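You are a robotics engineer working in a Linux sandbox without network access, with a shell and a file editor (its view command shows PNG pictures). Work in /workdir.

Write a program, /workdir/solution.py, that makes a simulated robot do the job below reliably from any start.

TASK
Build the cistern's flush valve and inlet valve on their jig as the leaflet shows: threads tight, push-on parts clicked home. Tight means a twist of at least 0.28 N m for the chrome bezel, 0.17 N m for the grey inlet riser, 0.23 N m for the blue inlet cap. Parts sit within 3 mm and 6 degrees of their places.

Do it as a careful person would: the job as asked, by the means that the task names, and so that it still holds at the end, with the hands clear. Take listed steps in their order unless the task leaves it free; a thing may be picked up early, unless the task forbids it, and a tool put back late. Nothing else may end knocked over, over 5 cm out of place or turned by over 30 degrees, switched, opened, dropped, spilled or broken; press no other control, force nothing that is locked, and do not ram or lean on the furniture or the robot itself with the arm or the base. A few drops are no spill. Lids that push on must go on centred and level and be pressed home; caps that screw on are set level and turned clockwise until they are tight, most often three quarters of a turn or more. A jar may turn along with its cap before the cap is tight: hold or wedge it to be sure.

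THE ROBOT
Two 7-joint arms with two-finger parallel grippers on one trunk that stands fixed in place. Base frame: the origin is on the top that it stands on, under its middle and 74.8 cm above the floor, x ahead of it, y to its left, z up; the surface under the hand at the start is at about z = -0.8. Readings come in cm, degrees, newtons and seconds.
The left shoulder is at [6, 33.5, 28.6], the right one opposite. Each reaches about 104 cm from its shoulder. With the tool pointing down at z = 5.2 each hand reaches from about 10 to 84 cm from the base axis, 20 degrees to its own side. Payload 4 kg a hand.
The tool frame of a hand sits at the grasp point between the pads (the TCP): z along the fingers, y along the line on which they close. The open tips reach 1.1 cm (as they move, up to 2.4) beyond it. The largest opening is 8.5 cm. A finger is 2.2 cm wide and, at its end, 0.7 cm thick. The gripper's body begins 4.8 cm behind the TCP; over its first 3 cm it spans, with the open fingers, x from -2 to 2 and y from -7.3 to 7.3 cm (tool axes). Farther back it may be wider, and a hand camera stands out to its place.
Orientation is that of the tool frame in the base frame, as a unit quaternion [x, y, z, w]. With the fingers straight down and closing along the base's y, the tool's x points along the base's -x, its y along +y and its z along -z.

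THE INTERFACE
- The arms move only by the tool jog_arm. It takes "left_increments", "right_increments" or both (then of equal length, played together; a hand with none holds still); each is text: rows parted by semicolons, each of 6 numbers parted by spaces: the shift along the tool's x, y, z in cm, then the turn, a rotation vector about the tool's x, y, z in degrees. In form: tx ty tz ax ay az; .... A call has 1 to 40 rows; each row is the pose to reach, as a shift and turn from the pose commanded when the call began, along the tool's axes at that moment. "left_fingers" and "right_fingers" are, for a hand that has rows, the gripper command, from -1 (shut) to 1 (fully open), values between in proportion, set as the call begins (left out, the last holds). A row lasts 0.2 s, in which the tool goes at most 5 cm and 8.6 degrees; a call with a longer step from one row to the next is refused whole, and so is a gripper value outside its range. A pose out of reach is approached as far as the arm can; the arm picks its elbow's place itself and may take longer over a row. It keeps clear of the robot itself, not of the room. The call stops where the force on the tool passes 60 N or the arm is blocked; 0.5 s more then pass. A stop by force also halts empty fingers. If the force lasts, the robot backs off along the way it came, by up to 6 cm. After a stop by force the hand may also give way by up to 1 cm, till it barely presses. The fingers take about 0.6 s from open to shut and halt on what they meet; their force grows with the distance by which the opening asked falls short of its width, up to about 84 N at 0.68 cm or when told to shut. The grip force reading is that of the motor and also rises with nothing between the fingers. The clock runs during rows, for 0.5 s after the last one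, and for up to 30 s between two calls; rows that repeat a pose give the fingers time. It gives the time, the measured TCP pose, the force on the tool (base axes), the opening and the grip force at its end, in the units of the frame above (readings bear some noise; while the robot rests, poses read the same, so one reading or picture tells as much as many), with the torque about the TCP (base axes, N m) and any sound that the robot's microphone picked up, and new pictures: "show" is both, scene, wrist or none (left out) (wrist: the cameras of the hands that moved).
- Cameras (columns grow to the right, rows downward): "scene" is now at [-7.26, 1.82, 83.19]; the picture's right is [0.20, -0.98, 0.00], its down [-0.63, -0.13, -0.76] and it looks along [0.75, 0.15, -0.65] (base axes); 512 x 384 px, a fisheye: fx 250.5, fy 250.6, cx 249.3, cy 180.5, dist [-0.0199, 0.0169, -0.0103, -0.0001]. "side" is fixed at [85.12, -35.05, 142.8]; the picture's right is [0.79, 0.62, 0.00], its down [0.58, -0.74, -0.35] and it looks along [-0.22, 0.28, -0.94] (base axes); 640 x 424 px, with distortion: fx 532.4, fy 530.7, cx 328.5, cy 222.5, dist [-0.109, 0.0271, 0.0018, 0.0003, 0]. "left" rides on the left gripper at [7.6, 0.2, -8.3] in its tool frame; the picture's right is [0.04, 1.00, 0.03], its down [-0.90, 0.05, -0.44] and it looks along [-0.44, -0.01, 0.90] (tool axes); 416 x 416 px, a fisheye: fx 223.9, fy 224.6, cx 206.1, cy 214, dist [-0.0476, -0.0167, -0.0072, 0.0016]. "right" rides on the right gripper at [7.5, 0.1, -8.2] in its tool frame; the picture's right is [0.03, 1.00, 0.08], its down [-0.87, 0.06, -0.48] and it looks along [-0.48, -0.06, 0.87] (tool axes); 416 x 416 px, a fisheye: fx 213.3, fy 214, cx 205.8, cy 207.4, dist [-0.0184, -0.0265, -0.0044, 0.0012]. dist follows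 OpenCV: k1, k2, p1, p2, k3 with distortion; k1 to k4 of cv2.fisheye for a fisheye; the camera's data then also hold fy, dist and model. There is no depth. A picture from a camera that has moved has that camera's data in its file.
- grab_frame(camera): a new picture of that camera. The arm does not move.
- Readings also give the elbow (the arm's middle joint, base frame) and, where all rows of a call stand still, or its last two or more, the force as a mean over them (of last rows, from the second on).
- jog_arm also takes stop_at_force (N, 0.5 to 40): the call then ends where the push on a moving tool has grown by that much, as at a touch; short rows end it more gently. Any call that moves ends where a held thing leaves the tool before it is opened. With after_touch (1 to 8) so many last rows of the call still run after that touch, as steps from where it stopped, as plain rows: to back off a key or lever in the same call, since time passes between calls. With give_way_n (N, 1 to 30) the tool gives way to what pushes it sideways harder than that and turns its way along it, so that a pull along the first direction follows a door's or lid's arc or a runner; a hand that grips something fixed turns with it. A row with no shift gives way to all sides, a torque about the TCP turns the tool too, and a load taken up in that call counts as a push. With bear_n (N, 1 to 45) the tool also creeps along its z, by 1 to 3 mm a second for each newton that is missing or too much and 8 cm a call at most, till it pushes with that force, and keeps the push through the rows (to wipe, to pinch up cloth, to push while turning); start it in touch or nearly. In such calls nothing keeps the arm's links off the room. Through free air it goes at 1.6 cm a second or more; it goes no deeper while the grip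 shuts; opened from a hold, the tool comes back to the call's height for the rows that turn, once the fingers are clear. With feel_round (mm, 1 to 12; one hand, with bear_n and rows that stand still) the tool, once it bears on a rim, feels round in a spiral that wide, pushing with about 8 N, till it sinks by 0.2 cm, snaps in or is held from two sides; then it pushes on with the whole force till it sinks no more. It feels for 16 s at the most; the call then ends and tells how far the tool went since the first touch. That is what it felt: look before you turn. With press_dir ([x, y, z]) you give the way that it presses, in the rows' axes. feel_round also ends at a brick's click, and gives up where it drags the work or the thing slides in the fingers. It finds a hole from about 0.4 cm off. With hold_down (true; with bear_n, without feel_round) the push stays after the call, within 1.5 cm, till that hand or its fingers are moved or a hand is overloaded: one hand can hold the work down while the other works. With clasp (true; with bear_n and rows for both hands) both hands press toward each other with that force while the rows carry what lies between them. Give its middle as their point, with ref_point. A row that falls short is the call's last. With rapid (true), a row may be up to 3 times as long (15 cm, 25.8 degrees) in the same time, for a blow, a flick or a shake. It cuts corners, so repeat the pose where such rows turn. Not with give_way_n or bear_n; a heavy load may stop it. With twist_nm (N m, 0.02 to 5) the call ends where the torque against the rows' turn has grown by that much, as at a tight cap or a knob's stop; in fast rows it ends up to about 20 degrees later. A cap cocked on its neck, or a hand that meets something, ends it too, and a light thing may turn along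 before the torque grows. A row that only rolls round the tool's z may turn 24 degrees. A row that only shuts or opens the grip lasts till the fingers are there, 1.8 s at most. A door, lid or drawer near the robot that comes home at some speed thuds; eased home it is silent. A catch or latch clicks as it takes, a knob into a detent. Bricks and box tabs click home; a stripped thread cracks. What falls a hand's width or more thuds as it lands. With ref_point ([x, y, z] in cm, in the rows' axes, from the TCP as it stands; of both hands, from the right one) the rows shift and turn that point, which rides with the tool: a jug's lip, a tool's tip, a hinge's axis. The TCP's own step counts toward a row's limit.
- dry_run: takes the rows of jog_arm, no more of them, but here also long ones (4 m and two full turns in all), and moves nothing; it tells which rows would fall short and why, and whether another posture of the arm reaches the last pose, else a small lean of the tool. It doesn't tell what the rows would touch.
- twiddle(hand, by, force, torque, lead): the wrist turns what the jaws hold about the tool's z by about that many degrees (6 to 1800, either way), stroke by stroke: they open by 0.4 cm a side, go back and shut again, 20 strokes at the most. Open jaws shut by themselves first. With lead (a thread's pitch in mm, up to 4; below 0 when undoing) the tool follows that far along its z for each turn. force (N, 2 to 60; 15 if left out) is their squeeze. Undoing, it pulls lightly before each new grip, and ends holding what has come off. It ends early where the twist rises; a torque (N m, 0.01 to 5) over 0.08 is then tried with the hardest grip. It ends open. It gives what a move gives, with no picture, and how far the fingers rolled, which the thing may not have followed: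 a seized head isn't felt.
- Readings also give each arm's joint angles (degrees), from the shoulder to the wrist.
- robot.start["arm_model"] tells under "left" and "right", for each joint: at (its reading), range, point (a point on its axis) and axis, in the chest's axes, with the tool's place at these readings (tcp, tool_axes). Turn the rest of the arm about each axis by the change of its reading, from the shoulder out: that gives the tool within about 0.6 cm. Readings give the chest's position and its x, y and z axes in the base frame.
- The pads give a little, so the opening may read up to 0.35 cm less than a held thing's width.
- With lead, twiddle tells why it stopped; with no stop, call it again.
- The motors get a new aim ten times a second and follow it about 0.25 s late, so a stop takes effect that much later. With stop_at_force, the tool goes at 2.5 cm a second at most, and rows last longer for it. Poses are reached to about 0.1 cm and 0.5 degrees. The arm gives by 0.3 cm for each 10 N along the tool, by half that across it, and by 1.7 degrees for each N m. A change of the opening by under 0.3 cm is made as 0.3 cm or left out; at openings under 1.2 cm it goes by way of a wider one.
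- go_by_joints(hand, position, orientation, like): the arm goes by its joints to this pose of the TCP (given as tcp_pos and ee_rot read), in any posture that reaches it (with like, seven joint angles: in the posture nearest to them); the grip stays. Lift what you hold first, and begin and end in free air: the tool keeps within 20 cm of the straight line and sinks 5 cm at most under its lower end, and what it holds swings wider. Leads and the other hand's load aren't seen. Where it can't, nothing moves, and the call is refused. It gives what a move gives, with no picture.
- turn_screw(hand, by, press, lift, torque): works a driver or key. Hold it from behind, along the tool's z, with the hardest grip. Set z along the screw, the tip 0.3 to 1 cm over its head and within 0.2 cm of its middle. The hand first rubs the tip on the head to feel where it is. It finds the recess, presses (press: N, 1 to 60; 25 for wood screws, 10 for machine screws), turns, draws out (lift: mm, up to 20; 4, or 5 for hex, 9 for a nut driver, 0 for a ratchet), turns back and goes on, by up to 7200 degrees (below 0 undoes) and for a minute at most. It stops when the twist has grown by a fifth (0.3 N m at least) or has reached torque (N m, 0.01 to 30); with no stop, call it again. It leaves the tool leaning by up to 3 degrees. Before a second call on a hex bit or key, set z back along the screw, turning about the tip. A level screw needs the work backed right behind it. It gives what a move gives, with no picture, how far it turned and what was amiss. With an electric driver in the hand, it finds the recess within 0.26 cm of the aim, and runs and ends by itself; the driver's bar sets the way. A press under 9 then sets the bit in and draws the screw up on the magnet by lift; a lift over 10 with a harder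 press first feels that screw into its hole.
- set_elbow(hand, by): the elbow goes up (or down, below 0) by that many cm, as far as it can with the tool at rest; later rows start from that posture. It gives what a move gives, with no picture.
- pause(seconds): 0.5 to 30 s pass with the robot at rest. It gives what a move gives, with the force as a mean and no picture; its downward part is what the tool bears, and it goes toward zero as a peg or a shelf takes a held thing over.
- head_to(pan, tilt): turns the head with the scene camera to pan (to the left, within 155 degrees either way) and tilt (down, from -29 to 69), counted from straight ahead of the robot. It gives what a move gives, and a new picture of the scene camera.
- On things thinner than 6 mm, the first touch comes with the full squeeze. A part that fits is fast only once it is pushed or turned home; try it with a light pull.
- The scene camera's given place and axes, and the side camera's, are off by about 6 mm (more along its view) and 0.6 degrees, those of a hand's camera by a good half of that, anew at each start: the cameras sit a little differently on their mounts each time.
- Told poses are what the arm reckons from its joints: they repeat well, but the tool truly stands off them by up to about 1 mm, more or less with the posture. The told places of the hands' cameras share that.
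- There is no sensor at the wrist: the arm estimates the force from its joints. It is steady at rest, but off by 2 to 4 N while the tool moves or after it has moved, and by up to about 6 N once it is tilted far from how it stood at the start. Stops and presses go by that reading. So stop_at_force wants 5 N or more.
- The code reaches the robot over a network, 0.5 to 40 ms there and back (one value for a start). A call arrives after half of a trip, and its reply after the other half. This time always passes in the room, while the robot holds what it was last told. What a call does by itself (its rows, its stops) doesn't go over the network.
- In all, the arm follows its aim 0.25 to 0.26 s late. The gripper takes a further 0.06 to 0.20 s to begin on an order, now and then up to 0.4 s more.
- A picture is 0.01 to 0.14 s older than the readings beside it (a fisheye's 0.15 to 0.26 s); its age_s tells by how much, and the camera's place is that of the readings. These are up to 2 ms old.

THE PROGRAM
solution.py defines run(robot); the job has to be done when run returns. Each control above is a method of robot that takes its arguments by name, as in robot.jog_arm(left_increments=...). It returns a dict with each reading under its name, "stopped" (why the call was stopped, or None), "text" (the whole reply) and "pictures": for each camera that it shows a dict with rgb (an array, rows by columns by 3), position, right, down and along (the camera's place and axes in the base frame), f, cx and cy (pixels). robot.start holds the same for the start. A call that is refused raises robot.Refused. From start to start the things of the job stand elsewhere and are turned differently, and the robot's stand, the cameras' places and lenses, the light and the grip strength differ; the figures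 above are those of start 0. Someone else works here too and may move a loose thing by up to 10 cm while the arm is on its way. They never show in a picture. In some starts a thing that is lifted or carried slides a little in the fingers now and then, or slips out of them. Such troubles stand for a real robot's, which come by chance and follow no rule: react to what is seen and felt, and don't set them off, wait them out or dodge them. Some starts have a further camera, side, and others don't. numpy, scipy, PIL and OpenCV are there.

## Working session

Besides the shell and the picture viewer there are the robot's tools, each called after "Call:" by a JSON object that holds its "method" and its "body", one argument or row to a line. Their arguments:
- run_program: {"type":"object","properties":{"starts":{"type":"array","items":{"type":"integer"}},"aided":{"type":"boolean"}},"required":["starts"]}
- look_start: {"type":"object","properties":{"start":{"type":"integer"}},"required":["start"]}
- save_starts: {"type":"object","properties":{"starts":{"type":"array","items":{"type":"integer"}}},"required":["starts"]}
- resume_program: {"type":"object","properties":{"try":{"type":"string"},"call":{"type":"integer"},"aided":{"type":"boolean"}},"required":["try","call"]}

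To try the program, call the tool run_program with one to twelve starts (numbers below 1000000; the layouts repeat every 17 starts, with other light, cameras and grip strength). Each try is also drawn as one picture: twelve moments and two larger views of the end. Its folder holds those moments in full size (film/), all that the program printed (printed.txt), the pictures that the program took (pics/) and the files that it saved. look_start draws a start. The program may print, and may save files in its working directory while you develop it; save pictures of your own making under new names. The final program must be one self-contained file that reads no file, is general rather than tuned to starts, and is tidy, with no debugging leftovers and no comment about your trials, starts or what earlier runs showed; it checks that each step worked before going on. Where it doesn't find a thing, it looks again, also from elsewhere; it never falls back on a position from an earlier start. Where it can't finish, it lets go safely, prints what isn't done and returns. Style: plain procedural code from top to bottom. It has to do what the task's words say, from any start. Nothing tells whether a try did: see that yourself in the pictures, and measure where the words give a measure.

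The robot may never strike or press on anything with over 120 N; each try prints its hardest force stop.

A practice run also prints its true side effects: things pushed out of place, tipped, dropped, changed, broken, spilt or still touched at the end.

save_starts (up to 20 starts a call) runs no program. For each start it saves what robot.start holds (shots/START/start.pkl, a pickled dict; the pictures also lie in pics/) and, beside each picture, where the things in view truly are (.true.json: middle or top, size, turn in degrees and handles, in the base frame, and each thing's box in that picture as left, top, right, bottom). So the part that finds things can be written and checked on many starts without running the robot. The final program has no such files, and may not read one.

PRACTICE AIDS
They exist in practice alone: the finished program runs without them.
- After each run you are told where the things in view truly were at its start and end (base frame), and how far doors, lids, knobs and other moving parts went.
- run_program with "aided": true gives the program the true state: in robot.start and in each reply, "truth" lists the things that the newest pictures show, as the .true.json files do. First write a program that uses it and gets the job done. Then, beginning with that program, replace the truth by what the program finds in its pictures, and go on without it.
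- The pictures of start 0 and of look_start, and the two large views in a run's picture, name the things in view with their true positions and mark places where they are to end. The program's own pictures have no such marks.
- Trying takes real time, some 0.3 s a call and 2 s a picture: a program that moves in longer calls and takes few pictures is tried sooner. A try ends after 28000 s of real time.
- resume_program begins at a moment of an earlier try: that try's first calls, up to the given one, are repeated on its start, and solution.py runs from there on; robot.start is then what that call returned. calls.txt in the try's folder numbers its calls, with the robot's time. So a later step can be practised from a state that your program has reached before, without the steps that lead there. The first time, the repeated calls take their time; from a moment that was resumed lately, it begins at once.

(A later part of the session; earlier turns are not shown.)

```bash
cd /workdir/dev; cat p2_motion.py
```

```text
# ---------------------------------------------------------------- keeping clear of things

def hand_balls(width):
    """Balls (x, y, z, radius) in the tool frame that stand for fingers, gripper and cameras."""
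    half, tip = width / 2, tip_reach(width)
    balls = [(8.3, 0, -10, 2.3), (5.3, 0, -11.5, 1.3), (-4.2, 0, -10, 2.6), (0, 0, -6.8, 2.0),
             (0, 0, -11.5, 3.9), (0, 0, -17, 4.7), (0, 0, -22, 4.7), (0, 0, -27, 4.9), (6.2, 0, -16, 2.5)]
    for s in (-1, 1):
        balls += [(x, s * (half + 0.37), tip - 0.37, 0.37) for x in (-0.75, -0.25, 0.25, 0.75)]
        balls += [(x, s * (half + 0.55), tip - back, 0.6) for x in (-0.55, 0.55) for back in (1.1, 1.9, 2.7)]
        balls += [(0, s * (half + 0.8), tip - 3.6, 1.1), (0, s * (half + 1.4), tip - 5.2, 1.7),
                  (0, s * (half / 2 + 3.4), -5.5, 1.9), (0, s * 5.5, -7.5, 2.0),
                  (0, s * 2.2, -6.8, 2.0), (6.2, s * 3.0, -16, 2.5)]
    return np.array(balls, float)


def part_balls(name, foot, axis):
    """Small balls all over a part's skin."""
    points = [radius * level(angle) + z * UP for low, high, _, radius in shape(name)
              for z in np.linspace(low, high, int((high - low) / 2.5) + 2) for angle in range(0, 360, 45)]
    return np.c_[foot + np.array(points) @ swing(UP, axis).T, np.full(len(points), 0.2)]


def placed(balls, position, axes):
    """Tool-frame balls in the base frame, for one pose or a stack of poses."""
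    centres = balls[:, :3] @ np.swapaxes(axes, -1, -2) + np.asarray(position)[..., None, :]
    radii = np.broadcast_to(balls[:, 3:], centres.shape[:-1] + (1,))
    return np.concatenate([centres, radii], axis=-1).reshape(-1, 4)


def limb_balls(hand, joints):
    elbow, wrist, _, _ = forward(hand, joints)
    shoulder = world["arms"][hand]["shoulder"]
    centres = np.vstack([elbow + s * (end - elbow) for end in (shoulder, wrist) for s in np.linspace(0, 1, 6)])
    return np.c_[centres, np.full(len(centres), 5.8)]


def block(centre, axes, half):
    return np.array(centre, float), axes, np.array(half, float), False


def drum(start, end, radius):
    start, end = np.array(start, float), np.array(end, float)
    half = np.array([radius, radius, np.linalg.norm(end - start) / 2])
    return (start + end) / 2, swing(UP, unit(end - start)), half, True


def part_solids(name, foot, axis, margin=0.0):
    return [drum(foot + low * axis, foot + high * axis, radius + margin) for low, high, _, radius in shape(name)]


def parked(hand):
    """The posture in which an arm stands up over its own base, clear of the other arm and of the walls."""
    return np.array([-15.0 if hand == "left" else 15.0, 0, 0, 45, 0, 105, 0]) * world["arms"][hand]["sense"]


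def obstacles(hand, ignore=(), mate_joints=None):
    """All that this hand has to keep clear of, but for the bench top. The other arm counts as parked."""
    solids = [drum([0, 0, -2], [0, 0, 17], 6.5), drum([-4, 0, 10], [-24, 0, 85], 6.0)]
    solids += world["fixtures"]
    for name, part in world["parts"].items():
        if name not in ignore:
            solids += part_solids(name, part["foot"], part["axis"], 0.15)
    mate = other(hand)
    shoulder = world["arms"][mate]["shoulder"]
    elbow, wrist, tcp, _ = forward(mate, parked(mate) if mate_joints is None else mate_joints)
    solids += [drum(shoulder * [1, 1, 0] - UP, shoulder, 6.0), drum(shoulder, elbow[0], 6.5),
               drum(elbow[0], wrist[0], 7.0), drum(wrist[0], tcp[0], 9.0),
               block(shoulder * [1, 1, 0], np.eye(3), [5.5, 5.5, 1.0])]
    return solids


def gaps(balls, solids):
    """The distance of each ball from each solid, a row for each solid."""
    rows = []
    for centre, axes, half, is_round in solids:
        local = np.abs((balls[:, :3] - centre) @ axes)
        if is_round:
            local[:, 0], local[:, 1] = np.hypot(local[:, 0], local[:, 1]), 0.0
        over = local - half
        rows.append(np.linalg.norm(np.maximum(over, 0), axis=1) + np.minimum(over.max(axis=1), 0))
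    return np.array(rows) - balls[:, 3]


def over_bench(balls):
    return (balls[:, 2] - balls[:, 3]).min() - world["bench"]


def arm_gaps(hand, joints, solids):
    """How near arm, hand and load come in these postures to each of the solids, and to the bench."""
    _, _, tcp, axes = forward(hand, joints)
    own = hand_balls(opening(hand))
    load = world["held"].get(hand)
    if load:
        own = np.vstack([own, part_balls(load["name"], load["foot"], load["axis"])])
    balls = np.vstack([placed(own, tcp, axes), limb_balls(hand, joints)])
    return np.r_[gaps(balls, solids).min(axis=1), over_bench(balls)]


# ---------------------------------------------------------------- moving

def note(reply):
    """Keeps the readings of a reply and counts the catches heard; a part that has left the hand is trouble."""
    world["now"], heard = reply, str(reply.get("heard"))
    world["clicks"] += heard.count("snap") - heard.count("pop")
    for load in world["held"].values():
        if "left the tool" in (reply["stopped"] or ""):
            load["lost"] = True
            raise Trouble("the %s slipped out of the fingers" % load["name"])
    return reply


def pose_of(hand):
    now = world["now"]
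    return np.array(now[hand + "_tcp_pos"], float), Rotation.from_quat(now[hand + "_ee_rot"]).as_matrix()


def joints_of(hand):
    return np.array(world["now"][hand + "_joint angles"], float)


def force_on(hand):
    return np.array(world["now"][hand + "_contact_force"], float)


def twist_on(hand):
    return world["now"][hand + "_ft_torque"][2]


def opening(hand):
    return world["now"][hand + "_width"]


def wait(seconds=0.5):
    return note(world["robot"].pause(seconds=seconds))


def aim_of(hand):
    """The pose last commanded, from which rows count. The tool stands a little off it, anew after each move."""
    return world["aims"].get(hand) or pose_of(hand)


def play(hand, rows, width=None, **options):
    """Plays rows of shifts and turns that are given in base axes."""
    (position, axes), rows = aim_of(hand), np.asarray(rows, float)
    steps = np.c_[rows[:, :3] @ axes, rows[:, 3:] @ axes]
    options[hand + "_increments"] = "; ".join(" ".join("%.4f" % v for v in step) for step in steps)
    if width is not None:
        options[hand + "_fingers"] = float(np.clip(width / 4.25 - 1, -1, 1))
    try:
        reply = world["robot"].jog_arm(**options)
    except world["robot"].Refused as refusal:
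        raise Trouble("a move was refused: %s" % refusal)
    as_told = not reply["stopped"] and "bear_n" not in options
    world["aims"][hand] = (position + rows[-1, :3], turned(rows[-1, 3:]) @ axes) if as_told else None
    return note(reply)


def shift(hand, by, turn=(0, 0, 0), step=3.0, hold=0, **options):
    """A straight move, in rows of at most step cm, with so many still rows at its end.

    Empty fingers that come off what they pressed on are stopped as if they had lost it, and go on.
    """
    count = int(np.clip(np.ceil(max(np.linalg.norm(by) / step, np.linalg.norm(turn) / 6.0)), 1, 40 - hold))
    share = np.r_[np.arange(1, count + 1) / count, np.ones(hold)]
    here, facing = aim_of(hand)
    reply = play(hand, np.outer(share, np.r_[by, turn]), **options)
    if "left the tool" in (reply["stopped"] or ""):
        reply = glide(hand, here + by, turned(turn) @ facing, step=step, hold=hold, **options)
    return reply


def glide(hand, position, axes=None, **options):
    """A straight move to a pose."""
    here, facing = aim_of(hand)
    turn = np.zeros(3) if axes is None else turn_of(axes @ facing.T)
    return shift(hand, position - here, turn, **options)


def set_fingers(hand, width):
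    return play(hand, np.zeros((2, 6)), width=width)


def trace(hand, goal):
    """Leads the tool by rows along the way that it takes on the straight line in joint space."""
    start = joints_of(hand)
    _, _, spots, frames = forward(hand, np.linspace(start, goal, int(np.abs(goal - start).sum() / 4) + 2)[1:])
    for first in range(0, len(spots), 40):
        here, facing = aim_of(hand)
        reply = play(hand, np.c_[spots[first:first + 40] - here, turn_of(frames[first:first + 40] @ facing.T)], rapid=True)
        if reply["stopped"]:
            break
    return reply


def go_joints(hand, goal):
    """Goes along the straight line in joint space, in pieces."""
    start = joints_of(hand)
    pieces = int((np.abs(goal - start) / [50, 50, 50, 50, 50, 50, 140]).max()) + 1
    for joints in np.linspace(start, goal, pieces + 1)[1:]:
        _, _, tcp, axes = forward(hand, joints)
        try:
            reply = world["robot"].go_by_joints(hand=hand, position=tcp[0].tolist(), like=joints.tolist(),
                                                orientation=Rotation.from_matrix(axes[0]).as_quat().tolist())
            world["aims"][hand] = None if reply["stopped"] else (tcp[0], axes[0])
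        except world["robot"].Refused:
            reply = trace(hand, joints)
        if note(reply)["stopped"]:
            raise Trouble("the arm was stopped on its way: %s" % reply["stopped"])


def raised(hand, joints, height):
    """The posture that holds the tool as it is, but at least this high; drawn in if need be."""
    _, _, tcp, axes = forward(hand, joints)
    if tcp[0, 2] >= height:
        return joints
    arm = world["arms"][hand]
    inward = unit((arm["shoulder"] - tcp[0]) * [1, 1, 0])
    for draw in (0, 3, 6, 10, 15, 20):
        spot = np.r_[tcp[0, :2], height] + draw * inward
        posture = inverse(hand, spot, axes[0], joints[2] * arm["sense"][2])
        if posture is not None:
            return posture
    return None


def ways_between(hand, start, goal):
    """Lists of postures from start to goal: higher and higher, then also by way of the open middle."""
    ways = [[start, raised(hand, start, height), raised(hand, goal, height), goal]
            for height in (-10, 12, 18, 24, 30, 36, 42, 50)]
    side = np.sign(world["arms"][hand]["shoulder"][1])
    middles = [inverse(hand, np.array([x, side * y, z]), tool_axes(0)) for x, y, z in ((42, 0, 40), (32, 8, 28))]
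    ways += [way[:2] + [np.r_[middle[:6], (start[6] + goal[6]) / 2]] + way[2:]
             for middle in middles if middle is not None for way in ways]
    return [way for way in ways if all(stop is not None for stop in way)]


def route(hand, goal):
    """Takes the arm to a posture by the first way that stays clear of everything known."""
    start = joints_of(hand)
    solids = obstacles(hand, mate_joints=joints_of(other(hand)))
    wanted = np.minimum(2.5, arm_gaps(hand, [start, goal], solids) - 0.25)
    least_lack, best_way = np.inf, None
    for way in ways_between(hand, start, goal):
        samples = np.vstack([np.linspace(a, b, int(np.abs(b - a).max() / 2.0) + 2) for a, b in zip(way, way[1:])])
        room = arm_gaps(hand, samples, solids)
        if np.all(room >= np.minimum(wanted, 0.6)) and (wanted - room).max() < least_lack:
            least_lack, best_way = (wanted - room).max(), way
        if least_lack <= 0:
            break
    if best_way is None:
        raise Trouble("there is no clear way for the %s arm" % hand)
    for a, b in zip(best_way, best_way[1:]):
        if np.abs(b - a).max() > 0.2:
            go_joints(hand, b)


def park(hand):
    if np.abs(joints_of(hand) - parked(hand)).max() > 12:
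        route(hand, parked(hand))


def travel(hand, position, axes):
    """Takes the hand to a pose in free air, which is kept as the one to draw back to."""
    goal = inverse(hand, position, axes)
    if goal is None:
        raise Trouble("the %s hand does not reach %s" % (hand, np.round(position, 1)))
    world["retreat"] = None
    park(other(hand))
    route(hand, goal)
    world["retreat"] = (hand, position[2])
```

```bash
cd /workdir/dev; cat p8_mount.py p9_run.py
```

```text
# ---------------------------------------------------------------- mounting

# The parts that click home, and the openings at which the finger tips can press on parts' top rims.
CLICKING = ("seat", "tower", "ring")
PRESS_AT = {"seat": 3.8, "tower": 2.1, "bezel": 4.6, "ring": 2.8}

# The parts that screw on: how far over its home each one's thread takes, the twist (N m) that it needs,
# and by how much the opening asked falls short of its width while it is turned.
THREADS = {"bezel": (0.55, 0.28, 0.3), "riser": (0.55, 0.17, 0.45), "cap": (0.5, 0.23, 0.35)}
SWEEP, TURN_STEP = 150, 25

# With these parts the finger tips land on a rim so far over the home, and the part drops the rest.
TIPS_LAND = {"gasket": 0.35, "seal": 0.6}


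def proud(name):
    """How far over its home the part comes to rest before it is fastened."""
    return THREADS[name][0] if name in THREADS else 0.1 * (name in CLICKING)


def open_catches():
    """How many catches of the mounted parts have not been heard to click, or have sprung again."""
    return max(0, sum(name in CLICKING for name in world["mounted"]) - world["clicks"])


def stack_on(boss):
    """The boss with all that is built on it, as a body whose origin is under the boss."""
    rings = [(0,) + ring[1:] for ring in JIG["rings"] if ring[0] == boss]
    rings += [(0, 0, low + HOMES[name][1], high + HOMES[name][1], inner, outer)
              for name in world["mounted"] if HOMES[name][0] == boss for low, high, inner, outer in RINGS[name]]
    return {"rings": rings, "boxes": []}


def sight_home(name, view, screens):
    """Where the part's home is in this view, going by the top of the stack that it goes on."""
    boss, height = HOMES[name]
    stack = stack_on(boss)
    top = max(ring[3] for ring in stack["rings"])
    stack["rings"] = [ring for ring in stack["rings"] if ring[3] > top - 4.0]
    pose = (from_body(world["jig"], [boss, 0, 0]), np.eye(3), world["scale"])
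    pose = fit([view], stack, pose, (0.15, 0.15, 0.01, 0, 0, 0, 0), screens, reaches=(5, 4, 3, 2, 1.5))
    return {"foot": from_body(pose, [0, 0, height]), "axis": UP, "score": edge_score([view], stack, pose, screens)}


def insert(hand, position, axes, entry):
    """Lowers the load into its home. Where it lands on a rim instead, it is lifted and tried a little aside."""
    offsets = [np.zeros(3)] + [0.11 * level(way) for way in (0, 180, 60, 240, 120, 300)]
    offsets += [radius * level(way) for radius in (0.21, 0.32) for way in range(0, 1800, 150)]
    glide(hand, position + (entry + 0.4) * UP, axes, step=1.5)
    for offset in offsets:
        glide(hand, np.r_[(position + axes @ offset)[:2], aim_of(hand)[0][2]])
        if all(creep(hand, position[2] + height, step) for height, step in ((entry - 0.5, 0.15), (1.0, 0.3), (-0.6, 0.15))):
            raise Trouble("it finds no seat")
        if pose_of(hand)[0][2] < position[2] + 0.38:
            return
        back_off(hand, pose_of(hand)[0][2] + 0.2)
    raise Trouble("it does not go in")


def at_home(name, views):
    """The part's place if the views show it in its home, by outline and colour. Or None."""
    screens, body, home = screens_for(name), body_of(name), home_of(name)
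    home["foot"] += proud(name) * UP
    pose = fit(views, body, pose_from(home), (0.15, 0.15, 0.1, 1.5, 1.5, 0, 0), screens)
    part = {"foot": pose[0], "axis": pose[1][:, 2]}
    share = colour_share(name, part, views, [likeness(view, name) for view in views])
    part["score"] = edge_score(views, body, pose, screens) * min(1.0, 2.5 * share)
    centred = np.linalg.norm(pose[0] - home["foot"]) < 0.45 and angle_between(part["axis"], UP) < 6
    return part if centred and part["score"] > 0.27 else None


def put_in(hand):
    """Takes the load to its home and lets it go there."""
    load = world["held"][hand]
    name, down = load["name"], plan_mounting(hand, load)
    if down is None:
        raise Trouble("the hand cannot take it to the jig as it holds it")
    travel(hand, down["position"] + down["rise"] * UP, down["axes"])
    view = look(hand)
    sight_load(hand, view)
    check_grip(hand)
    home = sight_home(name, view, [(body_of(name), pose_from(held_part(hand)))])
    position, axes = holding(load, home, down["axes"])
    above = proud(name) + TIPS_LAND.get(name, 0.0)
    position += above * UP
    if name == "bezel":
        # Held firmly as its thread takes, the bezel would lever the tower off its catch.
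        glide(hand, position + 1.1 * UP, axes, step=1.5)
        creep(hand, position[2] + 0.3)
    else:
        insert(hand, position, axes, entry_height(name) - above)
        back_off(hand, pose_of(hand)[0][2] + 0.15 * (name == "gasket"))
    release(hand, down["width"], 4.5)
    set_fingers(hand, 8.5)
    if not at_home(name, [look(hand)]):
        raise Trouble("it does not sit as it should")
    world["parts"][name] = home_of(name)
    world["mounted"].append(name)
    draw_back()


def go_over(name, width, tips, sweep=0):
    """Takes a hand over a mounted part. Returns it and its pose with the finger tips so far over the part's foot.

    From there the wrist has room to turn clockwise by the sweep.
    """
    foot, rise = home_of(name)["foot"], length(name) - tips + 3.5
    load, plans = {"name": name, "width": width}, []
    for hand in HANDS:
        solids = [solid for solid in obstacles(hand) if np.linalg.norm((solid[0] - foot)[:2]) > 1]
        strokes = [stroke(hand, foot + (tips + tip_reach(width)) * UP, tool_axes(heading), rise, load, solids)
                   for heading in range(0, 360, 15)]
        for i in range(24):
            passed = [strokes[i - k] for k in range(sweep // 15 + 1)]
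            if all(passed) and inverse(hand, passed[0]["position"], passed[0]["axes"])[6] > sweep - 160:
                effort = np.abs(inverse(hand, passed[0]["position"], passed[0]["axes"]) - joints_of(hand))
                plans.append(dict(passed[0], score=min(map(score_of, passed)) - effort[:6].max() / 100 - effort[6] / 900))
    if not plans:
        raise Trouble("no hand gets over it")
    hand, position, axes = (max(plans, key=score_of)[key] for key in ("hand", "position", "axes"))
    set_fingers(hand, 8.5)
    travel(hand, position + rise * UP, axes)
    return hand, position + sight_home(name, look(hand), ())["foot"] - foot, axes


def bear_down(hand, position, axes, free, depth):
    """Aims deeper against what the tool rests on. The arm gives sideways, too; this keeps the push straight."""
    here, facing = pose_of(hand)
    aside = (0.7 * (position - here) + 0.025 * (force_on(hand) - free)) * [1, 1, 0]
    return shift(hand, aside - depth * UP, 0.7 * turn_of(axes @ facing.T))


def press(name):
    """Presses on the part's rim with the finger tips, harder and harder, until all catches have clicked."""
    width = PRESS_AT[name] * world["scale"]
    hand, position, axes = go_over(name, width, length(name))
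    glide(hand, position + 2.0 * UP, axes, width=width, hold=2)
    glide(hand, position + 0.6 * UP, axes)
    free = force_on(hand)
    if creep(hand, position[2] - 0.8):
        raise Trouble("the fingers do not meet it")
    for _ in range(26):
        if not open_catches() or (force_on(hand) - free)[2] > 50 or bear_down(hand, position, axes, free, 0.2)["stopped"]:
            break
    glide(hand, position + 0.8 * UP, axes, step=0.5)
    draw_back()


def screw(name):
    """Turns the part clockwise, stroke by stroke. Returns whether it has borne well over the twist that it needs.

    The grip is so light that the pads slip before the thread can suffer.
    """
    radius, tips = np.array(GRIPS[name][:2]) * world["scale"]
    enough, squeeze = 1.5 * THREADS[name][1] + 0.1, THREADS[name][2]
    hand, position, axes = go_over(name, 2 * radius, tips + proud(name) / 2, SWEEP)
    glide(hand, position, axes, width=2 * radius + 1.0, step=1.5)
    for _ in range(14):
        go_joints(hand, inverse(hand, position, axes))
        free = force_on(hand)
        set_fingers(hand, 2 * radius - squeeze)
        if abs(opening(hand) - 2 * radius) > 0.4 or world["now"][hand + "_gripper_force"] < 5.0:
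            raise Trouble("the fingers do not hold it")
        position += 0.02 * (force_on(hand) - free) * [1, 1, 0]
        gripped, upright = pose_of(hand), aim_of(hand)[0]
        # Pushing down keeps the tower on its catch.
        for depth in (0.4, 0.4, 0.2):
            bear_down(hand, *gripped, free, depth)
        joints, push = inverse(hand, *aim_of(hand)), aim_of(hand)[0] - upright
        for angle in range(TURN_STEP, SWEEP + 1, TURN_STEP):
            go_joints(hand, joints - angle * np.eye(7)[6])
            if turn_of(pose_of(hand)[1] @ aim_of(hand)[1].T)[2] > 1.1:
                break
        shift(hand, -0.75 * push)
        twist = twist_on(hand)
        set_fingers(hand, 2 * radius + 1.0)
        twist -= twist_on(hand)
        if twist > enough or open_catches():
            break
    draw_back()
    return twist > enough


def fasten(name):
    """Clicks a mounted part home or screws it tight, as it needs. A catch that has sprung is pressed again."""
    if open_catches() and name in PRESS_AT:
        press(name)
    if name in THREADS and not screw(name):
        raise Trouble("it is not tight yet")
    if open_catches() and name in PRESS_AT:
        raise Trouble("it has not clicked home yet")


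# ---------------------------------------------------------------- the job

def look_around(spot=None):
    """Pictures of a spot from three sides, or of the whole bench, taken well above anything that may stand there."""
    fixtures = world["fixtures"]
    world["fixtures"] = fixtures + [block([45, 0, world["bench"]], np.eye(3), [60, 70, 12.5])]
    world["fixtures"] += [drum(foot, foot + 12 * UP, 6.0) for foot in (home_of(n)["foot"] for n in world["mounted"])]
    try:
        for hand in HANDS:
            high = raised(hand, joints_of(hand), world["bench"] + 18.0)
            if high is not None and pose_of(hand)[0][2] < world["bench"] + 18.0:
                route(hand, high)
            set_fingers(hand, 8.5)
        if spot is None:
            return overview("left") + overview("right")
        hand = min(HANDS, key=lambda h: abs(np.linalg.norm((spot - world["arms"][h]["shoulder"])[:2]) - 48))
        return close_ups(hand, spot, ((-110, 20), (0, 20), (110, 20)), 16)
    finally:
        world["fixtures"] = fixtures


def find_again(name):
    """Seeks a part round the place where it was last, and then all over the bench."""
    last = world["parts"].get(name)
    spot = None if last is None else np.r_[middle_of(name, last)[:2], world["bench"]]
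    best = {"score": 0.0}
    for half in (14, 4):
        if spot is not None:
            views = look_around(spot)
            seated = name == world["next"] and at_home(name, views)
            best = max(best, search(name, views, spot, half) or best, seated or best, key=score_of)
            if best is seated:
                world["parts"][name] = home_of(name)
                return world["mounted"].append(name)
        if best["score"] > 0.5 or half == 4:
            break
        far = search(name, look_around(), world["jig"][0], 55)
        spot = far and middle_of(name, far)
    if best["score"] < 0.3:
        raise Trouble("the %s is not to be seen" % name)
    world["parts"][name] = best


def free_hand(hand):
    """Gets rid of the load: sets it down if it is still held, or notes that it is lost."""
    load = world["held"][hand]
    if grips_load(hand):
        world["parts"].pop(load["name"], None)
        draw_back()
        set_down(hand, 0 if abs(load["axis"][2]) > 0.25 else LYING[load["name"]])
    else:
        release(hand, load["width"] + (-1.7 if load["name"] == "gasket" else 0.8), 0.5)


def recover():
    """After trouble: empties the hands, draws them back and looks for the part that was being handled."""
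    for hand in list(world["held"]):
        free_hand(hand)
    draw_back()
    if world["handled"] not in world["mounted"]:
        find_again(world["handled"])


def persist(step, name):
    """Repeats a step until it reports that it is done, and recovers from what goes wrong in it."""
    world["handled"], troubles, sound = name, 0, name in world["parts"]
    for _ in range(20):
        try:
            if not sound:
                recover()
            sound = True
            if step(name):
                return
        except Trouble as trouble:
            print("At the %s: %s." % (name, trouble))
            troubles, sound = troubles + 1, False
            if troubles > 7:
                break
    raise Trouble("no way was found to deal with the %s" % name)


def clear_jig_of(name):
    """Moves a part away that lies so near the jig that the valves would later hem it in."""
    hemmed_in = gets_hemmed_in(name)
    if hemmed_in:
        put_aside(name)
    return not hemmed_in


def build_in(name):
    """Mounts and fastens a part, or first stands it where it can be taken from above."""
    if name not in world["mounted"]:
        grip = None if parts_on(name) else plan_direct(name)
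        if grip is None:
            put_aside(name)
            return False
        pick(grip)
        put_in(grip["hand"])
    fasten(name)
    return True


def stand_clear():
    """Lets go of what is still held and takes both arms away from the work."""
    for hand in list(world["held"]):
        free_hand(hand)
    draw_back()
    for hand in HANDS:
        park(hand)


def run(robot):
    world.clear()
    world.update({"robot": robot, "now": robot.start, "aims": {}, "held": {}, "parts": {}, "mounted": [],
                  "clicks": 0, "retreat": None, "next": None, "bench": -0.4, "scale": 0.97,
                  "mounts": {hand: np.zeros(6) for hand in HANDS}})
    world["arms"] = {hand: measure_arm(hand) for hand in HANDS}
    to_do = list(HOMES)
    try:
        views = survey()
        for name in SEARCH_ORDER:
            part = search(name, views, world["jig"][0], 55)
            if part:
                world["parts"][name] = part
        for name in HOMES:
            persist(clear_jig_of, name)
        while to_do:
            world["next"] = to_do[0]
            persist(build_in, to_do[0])
            print("The %s is in place." % to_do.pop(0))
    except Trouble as trouble:
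        print("Stopped: %s. Not done: %s." % (trouble, ", ".join(to_do)))
    try:
        stand_clear()
    except Trouble as trouble:
        print("The arms are not parked: %s." % trouble)
```

```bash
cd /workdir/dev; cat p6_plan.py p7_handle.py
```

```text
# ---------------------------------------------------------------- planning grips

# The leaflet's steps in their order: each part's boss, and the height of its foot once it is home.
HOMES = {
    "gasket": (FLUSH_X, 3.4), "seat": (FLUSH_X, 1.32), "seal": (FLUSH_X, 5.15), "tube": (FLUSH_X, 4.3),
    "float": (FLUSH_X, 6.2), "tower": (FLUSH_X, 5.15), "bezel": (FLUSH_X, 15.55), "ring": (FLUSH_X, 17.2),
    "button": (FLUSH_X, 14.65), "riser": (INLET_X, 2.05), "cup": (INLET_X, 8.42), "filter": (INLET_X, 13.45),
    "diaphragm": (INLET_X, 16.15), "cap": (INLET_X, 14.15),
}

# The radius at which a part is gripped, the height of the finger tips in a grip along its axis, the height of
# the pads' middle in any other grip, and by how much the opening asked falls short of its width.
# The limp gasket is not squeezed, but taken from within on the backs of the opening fingers.
GRIPS = {
    "gasket": (1.6, 0, 0.4, 0), "seat": (2.9, 3.05, 3.4, 1), "seal": (1.97, 0, 0.4, 0.3),
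    "tube": (0.95, 6.0, 5.8, 1), "float": (2.1, 2.3, 2.0, 1), "tower": (2.9, 6.8, 6.8, 1),
    "bezel": (2.7, 0.6, 1.75, 1), "ring": (2.25, 0.7, 1.0, 1), "button": (1.0, 4.1, 3.75, 1),
    "riser": (1.0, 10.5, 9.0, 1), "cup": (2.6, 1.5, 2.2, 1), "filter": (1.0, 1.9, 2.25, 1),
    "diaphragm": (1.0, 0, 0.45, 0.3), "cap": (1.7, 1.0, 1.8, 1),
}

RUBBER = ("gasket", "seal", "diaphragm")
FLAT = ("bezel", "ring", "diaphragm")

# The least gap that the hand keeps from other things.
ROOM = 0.15


def home_of(name):
    boss, height = HOMES[name]
    return {"foot": from_body(world["jig"], [boss, 0, height]), "axis": UP}


def loose_parts():
    return [name for name in world["parts"] if name not in world["mounted"]]


def heights_of(name, part):
    """The heights of the part's lowest and highest points."""
    rings, axis = shape(name), part["axis"]
    centres, spread = part["foot"][2] + rings[:, :2] * axis[2], rings[:, 3:] * np.hypot(axis[0], axis[1])
    return (centres - spread).min(), (centres + spread).max()


def in_tool(part, position, axes):
    return {"foot": (part["foot"] - position) @ axes, "axis": part["axis"] @ axes}


def grip_positions(name, part, axes):
    """Where the TCP can grip the part with the tool in these axes, each with the part's width there.

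    The pads' lowest corners stay just clear of the ground. A lying part may also be taken shallower or by its stem.
    """
    radius, tips, middle = np.array(GRIPS[name][:3]) * world["scale"]
    if part["axis"] @ axes[:, 2] < -0.999:
        return [(part["foot"] + (tips + tip_reach(2 * radius)) * part["axis"], 2 * radius)]
    holds, found = [(radius, middle, 9.0)], []
    floor = heights_of(name, part)[0] + (0.0 if name in RUBBER else 0.17)
    if abs(part["axis"][2]) < 0.9:
        _, high, _, stem = shape(name)[0]
        holds += [(stem, 0.4 * high, 9.0)] * (name in ("button", "filter")) + [(radius, middle, 0.3)]
    for radius, along, deepest in holds:
        touch = part["foot"] + along * part["axis"]
        bite = min(deepest, touch[2] - floor - (radius + 1.15) * abs(axes[2, 1]))
        across = min(1.1, bite / (2 * abs(axes[2, 0]) + 1e-6))
        depth = min(1.3, (bite - across * abs(axes[2, 0])) / -axes[2, 2])
        if bite > 0.25:
            offset = [np.sign(axes[2, 0]) * (1.1 - across), 0, depth - tip_reach(2 * radius)]
            found.append((touch + axes @ offset, 2 * radius))
    return found


def stroke(hand, position, axes, rise, load, solids):
    """A straight way down to a pose, with the fingers as far off the load as there is room.

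    Its score grows with the room and falls with lean and awkward joints. None if it cannot be gone.
    """
    low = inverse(hand, position, axes)
    high = None if low is None else inverse(hand, position + rise * UP, axes)
    if high is None or np.abs(high - low).max() > 20 + 3 * rise:
        return None
    limbs = limb_balls(hand, [low, high])
    limb_gap = min(gaps(limbs, solids).min(), over_bench(limbs)) - 1.0
    if limb_gap < ROOM:
        return None
    solids = [solid for solid in solids if np.linalg.norm(solid[0] - position) < 32 + np.linalg.norm(solid[2])]
    spots, best = position + np.outer(np.linspace(0, rise, int(rise) + 2), UP), None
    width = load["width"]
    for side in (-0.85,) if load["name"] == "gasket" else (0.9, 0.4):
        balls = placed(np.vstack([hand_balls(width), hand_balls(width + 2 * side)]), spots, axes)
        gap = min(gaps(balls, solids).min(), limb_gap, over_bench(balls[balls[:, 3] > 1]))
        score = min(gap, 0.4) + min(gap, 1.0) + 0.1 * min(gap, 4.0) + 0.6 * side - 3 * axes[2, 2] - (low[6] / 220) ** 4
        score -= 0.5 * np.exp(-(low[5] / 20) ** 2) + 0.5 * np.exp(-(high[3] / 35) ** 2)
        if gap >= ROOM and over_bench(balls) > -0.1 and (best is None or score > best["score"]):
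            best = {"hand": hand, "position": position, "axes": axes, "rise": rise, "width": width + 2 * side,
                    "score": score}
        if gap > 0.7:
            break
    return best


def ways_to_hold(load, tilt):
    """Tool axes all round the vertical that hold the load with its axis so far from upright."""
    now = tool_axes(0) @ load["axis"]
    wanted = level(bearing(now)) * np.sin(np.radians(tilt)) + UP * np.cos(np.radians(tilt))
    return about("z", np.arange(0, 360, 15)) @ swing(now, wanted) @ tool_axes(0)


def entry_height(name):
    """How far above its home the part's foot is level with the top of all that is built on its boss before it."""
    boss, home = HOMES[name]
    earlier = list(HOMES)[:list(HOMES).index(name)]
    tops = [HOMES[n][1] + RINGS[n][-1][1] for n in earlier if HOMES[n][0] == boss]
    return (max(tops + [ring[3] for ring in JIG["rings"] if ring[0] == boss]) - home) * world["scale"]


def plan_mounting(hand, load):
    """The best stroke that takes the load down to its home, or None."""
    name = load["name"]
    foot = home_of(name)["foot"]
    solids = [solid for solid in obstacles(hand, [name]) if np.linalg.norm((solid[0] - foot)[:2]) > 1]
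    strokes = [stroke(hand, foot - axes @ load["foot"], axes, entry_height(name) + 2.0, load, solids)
               for axes in ways_to_hold(load, 0)]
    return max(filter(None, strokes), key=score_of, default=None)


def free_spots(name):
    """The roomiest spots of the bench that both hands reach from above."""
    grid = plane_grid((35, 0), 30, 1.0, world["bench"] + 1.0)
    balls = np.c_[grid.reshape(-1, 3), np.zeros(grid.size // 3)]
    bosses = [from_body(world["jig"], [x, 0, 0]) for x in (FLUSH_X, INLET_X)]
    solids = obstacles("left", [name]) + [drum(boss, boss + UP, 7.0) for boss in bosses]
    room = np.min([gaps(balls + [0, 0, up, 0], solids) for up in (0, 2.5)], axis=(0, 1)).reshape(grid.shape[:2])
    room = np.minimum(room, (np.array([63, 40]) - np.abs((grid - world["jig"][0]) @ world["jig"][1])[..., :2]).min(axis=2) - 5)
    out = np.array([np.linalg.norm((grid - arm["shoulder"])[..., :2], axis=2) for arm in world["arms"].values()])
    score = (np.minimum(room, 9) + 0.1 * room - out.max(axis=0) / 30) * (out.min(axis=0) > 26) * (out.max(axis=0) < 66)
    return [grid[peak].astype(float) for peak in peaks(score * (room > 4), 3, 5)]


def plan_setting_down(hand, load, tilt, spots):
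    """The best stroke that sets the load down at this tilt on the first spot that allows it, or None."""
    name = load["name"]
    solids = obstacles(hand, [name])
    # Rubber that is pressed on the bench clings to the pads, so it is let go just above.
    above = 0.55 * UP * (name in RUBBER)
    for spot in spots:
        strokes = [stroke(hand, resting(name, spot, axes @ load["axis"]) + above - axes @ load["foot"], axes, 7.0,
                          load, solids) for axes in ways_to_hold(load, tilt) if axes[2, 2] < -0.25]
        if any(strokes):
            return max(filter(None, strokes), key=score_of)
    return None


def grips(name, leans, rolls=(0,)):
    """The strokes with these leans that grip a loose part, the best first."""
    part, found = world["parts"][name], []
    standing = abs(part["axis"][2]) > 0.9
    headings = range(0, 360, 10) if standing else bearing(part["axis"]) + np.array([0, 180])
    low, high = heights_of(name, part)
    for hand in HANDS:
        solids = obstacles(hand, [name])
        for heading, lean, roll in itertools.product(headings, leans, [0] if standing else rolls):
            axes = turned(roll * part["axis"]) @ tool_axes(heading, lean)
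            for rank, (position, width) in enumerate(grip_positions(name, part, axes)):
                load = dict(in_tool(part, position, axes), name=name, width=width)
                grip = stroke(hand, position, axes, 3.0 + min(high - low, 4.5), load, solids)
                if grip:
                    found.append(dict(grip, load=load, score=grip["score"] - abs(roll) / 30 - 0.7 * rank))
                    break
    return sorted(found, key=score_of, reverse=True)


def plan_direct(name):
    """The best grip from straight above with which the part can go on to its home, or None."""
    if world["parts"][name]["axis"][2] < 0.9:
        return None
    found, plans = grips(name, [0]), []
    for hand in HANDS:
        grip = next((grip for grip in found if grip["hand"] == hand), None)
        mounting = grip and plan_mounting(hand, grip["load"])
        if mounting:
            plans.append(dict(grip, score=grip["score"] + mounting["score"]))
    return max(plans, key=score_of, default=None)


def plan_transfer(name):
    """A grip with which the part can be stood on a free spot, or failing that laid there. Or None."""
    spots = free_spots(name)
    found = grips(name, (0, 15, 25, 35, 45, 55, 65, -15, -25, -35, -45), (0, -15, 15, -30, 30))
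    # A flat part that is let go aslant tips onto its face.
    for tilt in [0] + [25] * (name in FLAT) + ([LYING[name]] if name in LYING else []):
        plans, tried = [], set()
        for grip in found:
            kind = (grip["hand"],) + tuple(np.round(grip["load"]["axis"], 2))
            if kind not in tried and len(plans) < 4:
                tried.add(kind)
                down = plan_setting_down(grip["hand"], grip["load"], tilt, spots)
                if down:
                    plans.append(dict(grip, tilt=tilt, score=grip["score"] + down["score"]))
        if plans:
            return max(plans, key=score_of)
    return None


def parts_on(name):
    """The loose parts that stand on this one or hang over it."""
    solids = part_solids(name, world["parts"][name]["foot"], world["parts"][name]["axis"])
    drops = -np.outer(np.arange(0, 6, 0.3), UP)
    return [n for n in loose_parts() if n != name and gaps(placed(
        part_balls(n, world["parts"][n]["foot"], world["parts"][n]["axis"]), drops, np.eye(3)), solids).min() < -0.3]


def gets_hemmed_in(name):
    """Whether what is built before this part's turn will keep the hands from it."""
    present = world["parts"]
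    earlier = list(HOMES)[:list(HOMES).index(name)]
    if not any(np.linalg.norm((present[name]["foot"] - home_of(n)["foot"])[:2]) < 14 for n in earlier):
        return False
    world["parts"] = {**present, **{n: home_of(n) for n in earlier}}
    hemmed_in = not grips(name, [0])
    world["parts"] = present
    return hemmed_in


# ---------------------------------------------------------------- picking up and setting down

def held_part(hand):
    load, (position, axes) = world["held"][hand], pose_of(hand)
    return {"foot": position + axes @ load["foot"], "axis": axes @ load["axis"]}


def holding(load, part, axes):
    """The pose nearest to these axes in which the tool has the load at the part's place."""
    axes = swing(axes @ load["axis"], part["axis"]) @ axes
    return part["foot"] - axes @ load["foot"], axes


def creep(hand, height, step=0.15):
    """Goes down to this height in small steps. Returns False as soon as the tool is held up, which takes little force."""
    while aim_of(hand)[0][2] > height + 0.01:
        reply = shift(hand, -min(step, aim_of(hand)[0][2] - height) * UP)
        if reply["stopped"] or pose_of(hand)[0][2] > aim_of(hand)[0][2] + 0.13:
            return False
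    return True


def back_off(hand, height):
    """Goes straight up to this height. A touch shifts the arm's aim, so it is taken afresh from the readings."""
    shift(hand, (height - aim_of(hand)[0][2]) * UP, step=1.5)
    world["aims"][hand] = None


def draw_back():
    """Takes the hand straight up to where it came down from."""
    if world["retreat"]:
        hand, height = world["retreat"]
        back_off(hand, max(height, pose_of(hand)[0][2]))


def lower(hand, position, axes=None, force=7.0):
    """Goes down to a pose or until something is in the way. Returns by how much it fell short."""
    glide(hand, position, axes, step=1.0, stop_at_force=force)
    return pose_of(hand)[0][2] - position[2]


def sight(name, views):
    """The loose part's place as close views show it, starting from where it is thought to be."""
    images, screens = [likeness(view, name) for view in views], screens_for(name)
    return polish(name, rate(name, world["parts"][name], views, images, screens), views, images, screens)


def sight_load(hand, view, carried=True):
    """Measures in a picture how the load sits in the fingers. Once carried, it may have slid or turned in them.

    The gasket is pulled out of round and centres itself on the fingers.
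    """
    load, (position, axes) = world["held"][hand], pose_of(hand)
    if load["name"] == "gasket":
        load["foot"][:2] = 0.0
        return 1.0
    body, pose = body_of(load["name"]), pose_from(held_part(hand))
    pads = position + (tip_reach(load["width"]) - 0.6) * axes[:, 2]
    best = fit([view], body, pose, (0.1, 0.1, 0.02, 0.2, 0.3, 0.2, 0), frame=axes, pivot=pads)
    best_score = edge_score([view], body, best)
    slides = itertools.product((-0.5, 0, 0.5), (0, 0.5), (-7, 0, 7))
    for x, z, turn in slides if carried and load["name"] not in RUBBER else ():
        guess = (pads + axes @ [x, 0, z] + turned(turn * axes[:, 1]) @ (pose[0] - pads),
                 turned(turn * axes[:, 1]) @ pose[1], pose[2])
        guess = fit([view], body, guess, (0.3, 0.1, 0.3, 0.5, 3, 0.5, 0), frame=axes, pivot=pads, reaches=(6, 4, 3, 2, 1.5))
        score = 0.72 * edge_score([view], body, guess) - 0.002 * angle_between(guess[1][:, 2], pose[1][:, 2])
        if score > best_score:
            best, best_score = guess, score
    load.update(in_tool({"foot": best[0], "axis": best[1][:, 2]}, position, axes))
    load["lost"] = load["name"] in RUBBER and best_score < 0.22
    return best_score


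def grips_load(hand):
    load = world["held"][hand]
    firm = load["name"] in RUBBER or world["now"][hand + "_gripper_force"] > 5.0
    return firm and abs(opening(hand) - load["width"] + 0.1) < 0.4 and not load.get("lost")


def check_grip(hand):
    if not grips_load(hand):
        raise Trouble("the fingers do not hold the %s" % world["held"][hand]["name"])


def pick(grip):
    """Takes a part up, after a look at it from just above."""
    hand, load = grip["hand"], dict(grip["load"])
    name = world["handled"] = load["name"]
    set_fingers(hand, max(grip["width"], 3.5))
    travel(hand, grip["position"] + grip["rise"] * UP, grip["axes"])
    expected, part = world["parts"][name], sight(name, [look(hand)])
    if part["score"] < 0.25:
        raise Trouble("the %s is not where it was" % name)
    world["parts"][name] = part
    if np.linalg.norm(part["foot"] - expected["foot"]) > 1.0 or angle_between(part["axis"], expected["axis"]) > 12:
        raise Trouble("the %s lies otherwise than it seemed" % name)
    position, axes = holding(load, part, grip["axes"])
    glide(hand, position + (grip["rise"] - 2.0) * UP, axes, width=grip["width"], hold=1)
    if lower(hand, position, axes) > 0.2:
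        raise Trouble("something is in the fingers' way at the %s" % name)
    if name in RUBBER and part["axis"] @ axes[:, 2] < -0.999:
        creep(hand, position[2] - 0.9)
        part["foot"][2] = pose_of(hand)[0][2] - tip_reach(opening(hand))
        position[2] = part["foot"][2] + tip_reach(load["width"] - GRIPS[name][3]) - 0.06 * (name == "gasket")
        glide(hand, position, axes)
    set_fingers(hand, load["width"] - GRIPS[name][3])
    world["held"][hand] = dict(load, **in_tool(part, *pose_of(hand)))
    world["held"][hand]["foot"][1] = 0.0
    sight_load(hand, look(hand), carried=False)
    check_grip(hand)
    del world["parts"][name]
    shift(hand, grip["rise"] * UP, step=1.5)
    check_grip(hand)


def release(hand, width, rise):
    """Opens the fingers and goes up. The part is noted where it was let go."""
    name, part = world["held"][hand]["name"], held_part(hand)
    del world["held"][hand]
    world["parts"][name] = part
    set_fingers(hand, width)
    shift(hand, rise * UP, step=1.5)


def set_down(hand, tilt):
    """Puts the load on a free spot of the bench, its axis so far from upright."""
    load = world["held"][hand]
    name = load["name"]
    down = plan_setting_down(hand, load, tilt, free_spots(name))
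    if down is None:
        raise Trouble("there is no place for the %s" % name)
    place = {"foot": down["position"] + down["axes"] @ load["foot"], "axis": down["axes"] @ load["axis"]}
    travel(hand, down["position"] + down["rise"] * UP, down["axes"])
    glide(hand, down["position"] + 2.0 * UP, down["axes"], step=1.5)
    sight_load(hand, look(hand))
    check_grip(hand)
    position, axes = holding(load, place, down["axes"])
    glide(hand, position + 0.7 * UP, axes)
    lower(hand, position - 0.1 * UP, axes, 5.0)
    release(hand, down["width"], down["rise"])
    world["parts"][name] = {"foot": resting(name, place["foot"], UP), "axis": UP} if tilt < 45 else place


def transfer(grip):
    pick(grip)
    set_down(grip["hand"], grip["tilt"])


def make_room(name):
    """Moves a loose neighbour that keeps the hands from this part."""
    here = middle_of(name, world["parts"][name])
    apart = {n: np.linalg.norm(middle_of(n, world["parts"][n]) - here) for n in loose_parts() if n != name}
    neighbours, culprits = [n for n in sorted(apart, key=apart.get)[:3] if apart[n] < 25], []
    for neighbour in neighbours:
        part = world["parts"].pop(neighbour)
        culprits += [neighbour] * bool(plan_direct(name) or plan_transfer(name))
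        world["parts"][neighbour] = part
    for neighbour in parts_on(name) + culprits + neighbours:
        grip = None if parts_on(neighbour) else plan_transfer(neighbour)
        if grip:
            return transfer(grip)
    raise Trouble("no hand can get at the %s" % name)


def put_aside(name):
    """One step toward having the part stand free. Returns whether it was the part itself that moved."""
    grip = None if parts_on(name) else plan_transfer(name)
    if grip:
        transfer(grip)
    else:
        make_room(name)
    return bool(grip)
```

```bash
cd /workdir/dev; cat dbg.py e11.py e10.py mkres.py ed.py mk.sh; ls ../runs | tail -8
```

```text
import pickle, sys, time
N=[0]
def look(h, tag=None):
    tag = tag or sys._getframe(1).f_code.co_name.replace('_','')+'-'+str(world.get('handled',''))
    wait()
    r = world['robot'].grab_frame(camera=h)
    c = dict(r['pictures'][h]); c['hand'] = h; c['tag'] = tag; c['truth'] = r.get('truth')
    c['read'] = {k: v for k, v in world['now'].items() if k not in ('pictures', 'text', 'truth')}
    c['world'] = {k: v for k, v in world.items() if k not in ('robot', 'now', 'views')}
    pickle.dump(c, open('v%03d_%s.pkl' % (N[0], tag), 'wb')); N[0] += 1
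    v=make_view(h,c); v['truth']={t['name']:t for t in (c['truth'] or [])}
    return v
snap=look
FULL={'gasket':'black base gasket','seat':'grey valve seat','seal':'red flush seal','tube':'white overflow tube','float':'blue float','tower':'white valve tower','bezel':'chrome bezel','ring':'teal ring button','button':'green centre button','riser':'grey inlet riser','cup':'black float cup','filter':'yellow inlet filter','diaphragm':'orange diaphragm','cap':'blue inlet cap'}
np.set_printoptions(precision=2,suppress=True,linewidth=170)
def tail(r): return [l for l in r['text'].split('\n') if not l.startswith(('left','right','chest','head ','clock'))]
LOG=open('log.txt','w',buffering=1)
def log(*a): builtins.print(*a,file=LOG)
CALLS=[0]
_note=note
def note(r):
    world['now']=r
    fr=[]; f=sys._getframe(1)
    while f and len(fr)<5:
        fr.append(f.f_code.co_name); 
        if 'hand' in f.f_locals and len(fr)<4: world['lasthand']=f.f_locals['hand']
        f=f.f_back
    h=world.get('lasthand','left'); p,R=pose_of(h); L=world['held'].get(h)
    s=''
    if L and 'put_in' in fr+[f.f_code.co_name if f else '']: s='d%s'%np.round(p+R@L['foot']-home_of(L['name'])['foot'],2)
    log('   %s t%.0f %s'%('<'.join(n for n in fr if n not in('play','shift','run','<module>','w'))[:26],r['clock'],h[0]),p,s,'F',force_on(h),'Tz%.2f'%r[h+'_ft_torque'][2],'w',opening(h),r[h+'_gripper_force'],'e%s'%np.round((p-aim_of(h)[0])*100).astype(int),'STOP' if 'as much as was asked' in (r['stopped'] or '') else (r['stopped'] or '').split('hand): ')[-1][:110],('HEARD '+str(r['heard'])) if r.get('heard') else '')
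    if r.get('heard'): world.setdefault('sounds',[]).append(r['heard'])
    return _note(r)
def tr(v,name,part=None):
    t=v['truth'].get(FULL[name])
    if t: log('  TRUTH',name,t['centre'],'tilt',t.get('tilt'),'yaw',t.get('yaw'),t.get('foot_top_z',t.get('top_z')),'h%.2f'%((t['centre'][2]-length(name)/2-world['bench'])/world['scale']), ('err %s'%(part['foot']+part['axis']*length(name)/2-t['centre'])) if part else '')
_sight=sight
def sight(name,views):
    e=world['parts'][name]; p=_sight(name,views); log(' sight',name,p['foot']-e['foot'],p['axis'],'score %.2f'%p['score']); tr(views[0],name,p); return p
_sight_load=sight_load
def sight_load(hand,view,**k):
    L=world['held'][hand]; f,a=L['foot'].copy(),L['axis'].copy(); s=_sight_load(hand,view,**k)
    log(' load',L['name'],L['foot'],'moved',L['foot']-f,(L['axis']-a)*57,'score %.2f'%s); tr(view,L['name'],held_part(hand)); return s
import builtins
def print(*a,**k):
    log('PRINT',*a)
    if 'is in place' not in str(a[0]): builtins.print(*a,**k)
_sight_home=sight_home
def sight_home(name,view,screens):
    h=_sight_home(name,view,screens); log(' home',name,h['foot']-home_of(name)['foot'],'score %.2f'%h['score']); return h
_at_home=at_home
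def at_home(name,views):
    h=_at_home(name,views); log(' at_home',name,*([h['foot']-home_of(name)['foot'],h['axis']*57,'score %.2f'%h['score']] if h else ['NO'])); views and tr(views[0],name,h); return h
_fasten=fasten
def fasten(name):
    _fasten(name); h=world['lasthand']
    if name in THREADS or name in CLICKING: tr(look(h,'done-'+name),name)
    log('DONE',name,world.get('sounds'),'t%.0f'%world['now']['clock']); world['sounds']=[]
_stand_clear=stand_clear
def stand_clear():
    if len(world['mounted'])==14:
      for name in ('bezel','cap'):
        radius,tips=np.array(GRIPS[name][:2])*world['scale']
        hand,position,axes=go_over(name,2*radius,tips,60); glide(hand,position,axes,width=2*radius+1,step=1.5); set_fingers(hand,0); shift(hand,-0.5*UP); q=inverse(hand,*aim_of(hand)); o=[]
        for a in (3,6,9,12,16,20,30,45):
            go_joints(hand,q-a*np.eye(7)[6]); o.append('%.1f%s'%(twist_on(hand),world['now'].get('heard') or ''))
        set_fingers(hand,2*radius+1); draw_back(); print('overtorque',name,*o)
    _stand_clear()
PRESS_AT.update(button=0.6,cup=3.2,filter=0.75,diaphragm=0.9)
def run(robot):
    restore(robot); world['parts']['tower']=home_of('tower'); world['mounted'].append('tower'); world['aims']={}
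    for n in HOMES:
        if n in world['mounted']: continue
        world['next']=n; persist(build_in,n)
        if n in ('ring','button','cup','filter'):
            world['open catches']=1; press(n); print(n,'catch open' if world['open catches'] else 'CLICKED',world.get('sounds')); world['open catches']=0; set_fingers(world['lasthand'],8.5); tr(look(world['lasthand']),n)
    stand_clear()
# mkres.py RUN VIEWINDEX extra files: builds solution.py with the world as it was at that view
import sys,glob,pickle,base64,zlib
run,k=sys.argv[1],int(sys.argv[2]); F=sorted(glob.glob(f'/workdir/runs/{run}/v*.pkl')); c=pickle.load(open(F[k],'rb'))
calls=[l.split()[0] for l in open(f'/workdir/runs/{run}/calls.txt') if 'grab_frame' in l][-len(F):]
src=''.join(open(f).read() for f in sorted(glob.glob('/workdir/dev/p[0-9]*.py')))+open('/workdir/dev/dbg.py').read()
src+='import base64,zlib\ndef restore(robot):\n    world.update({"aims":{},"clicks":0,"retreat":None,"next":None}); world.update(pickle.loads(zlib.decompress(base64.b64decode(%r))),robot=robot,now=robot.start)\n'%base64.b64encode(zlib.compress(pickle.dumps(c['world'])))
src+=''.join(open('/workdir/dev/'+f).read() for f in sys.argv[3:])
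open('/workdir/solution.py','w').write(src); compile(src,'s','exec'); print(F[k],'call',calls[k])
def sub(f,a,b,n=1):
    s=open(f).read(); assert s.count(a)>=1,(f,a[:60]); assert n!=1 or s.count(a)==1,('many',f,a[:60]); open(f,'w').write(s.replace(a,b))
def fn(f,name,new):
    import re
    s=open(f).read(); m=re.search(r'^def %s\(.*?(?=^\S|\Z)'%name,s[:],re.S|re.M); i=s.index('def %s('%name) if s.startswith('def %s('%name) else s.index('\ndef %s('%name)+1
    m=re.search(r'^\S',s[i+1:].split('\n',1)[1],re.M); j=len(s) if not m else i+1+len(s[i+1:].split('\n',1)[0])+1+m.start()
    open(f,'w').write(s[:i]+(new.strip('\n')+'\n\n\n' if new else '')+s[j:])
cd /workdir/dev; cat p[0-9]*.py "$@" > ../solution.py; python3 -m py_compile ../solution.py && echo built $(wc -l < ../solution.py)
027_start14
027_start4
027_start5
028_start1
029_start1
029_start14
029_start4
029_start5
```

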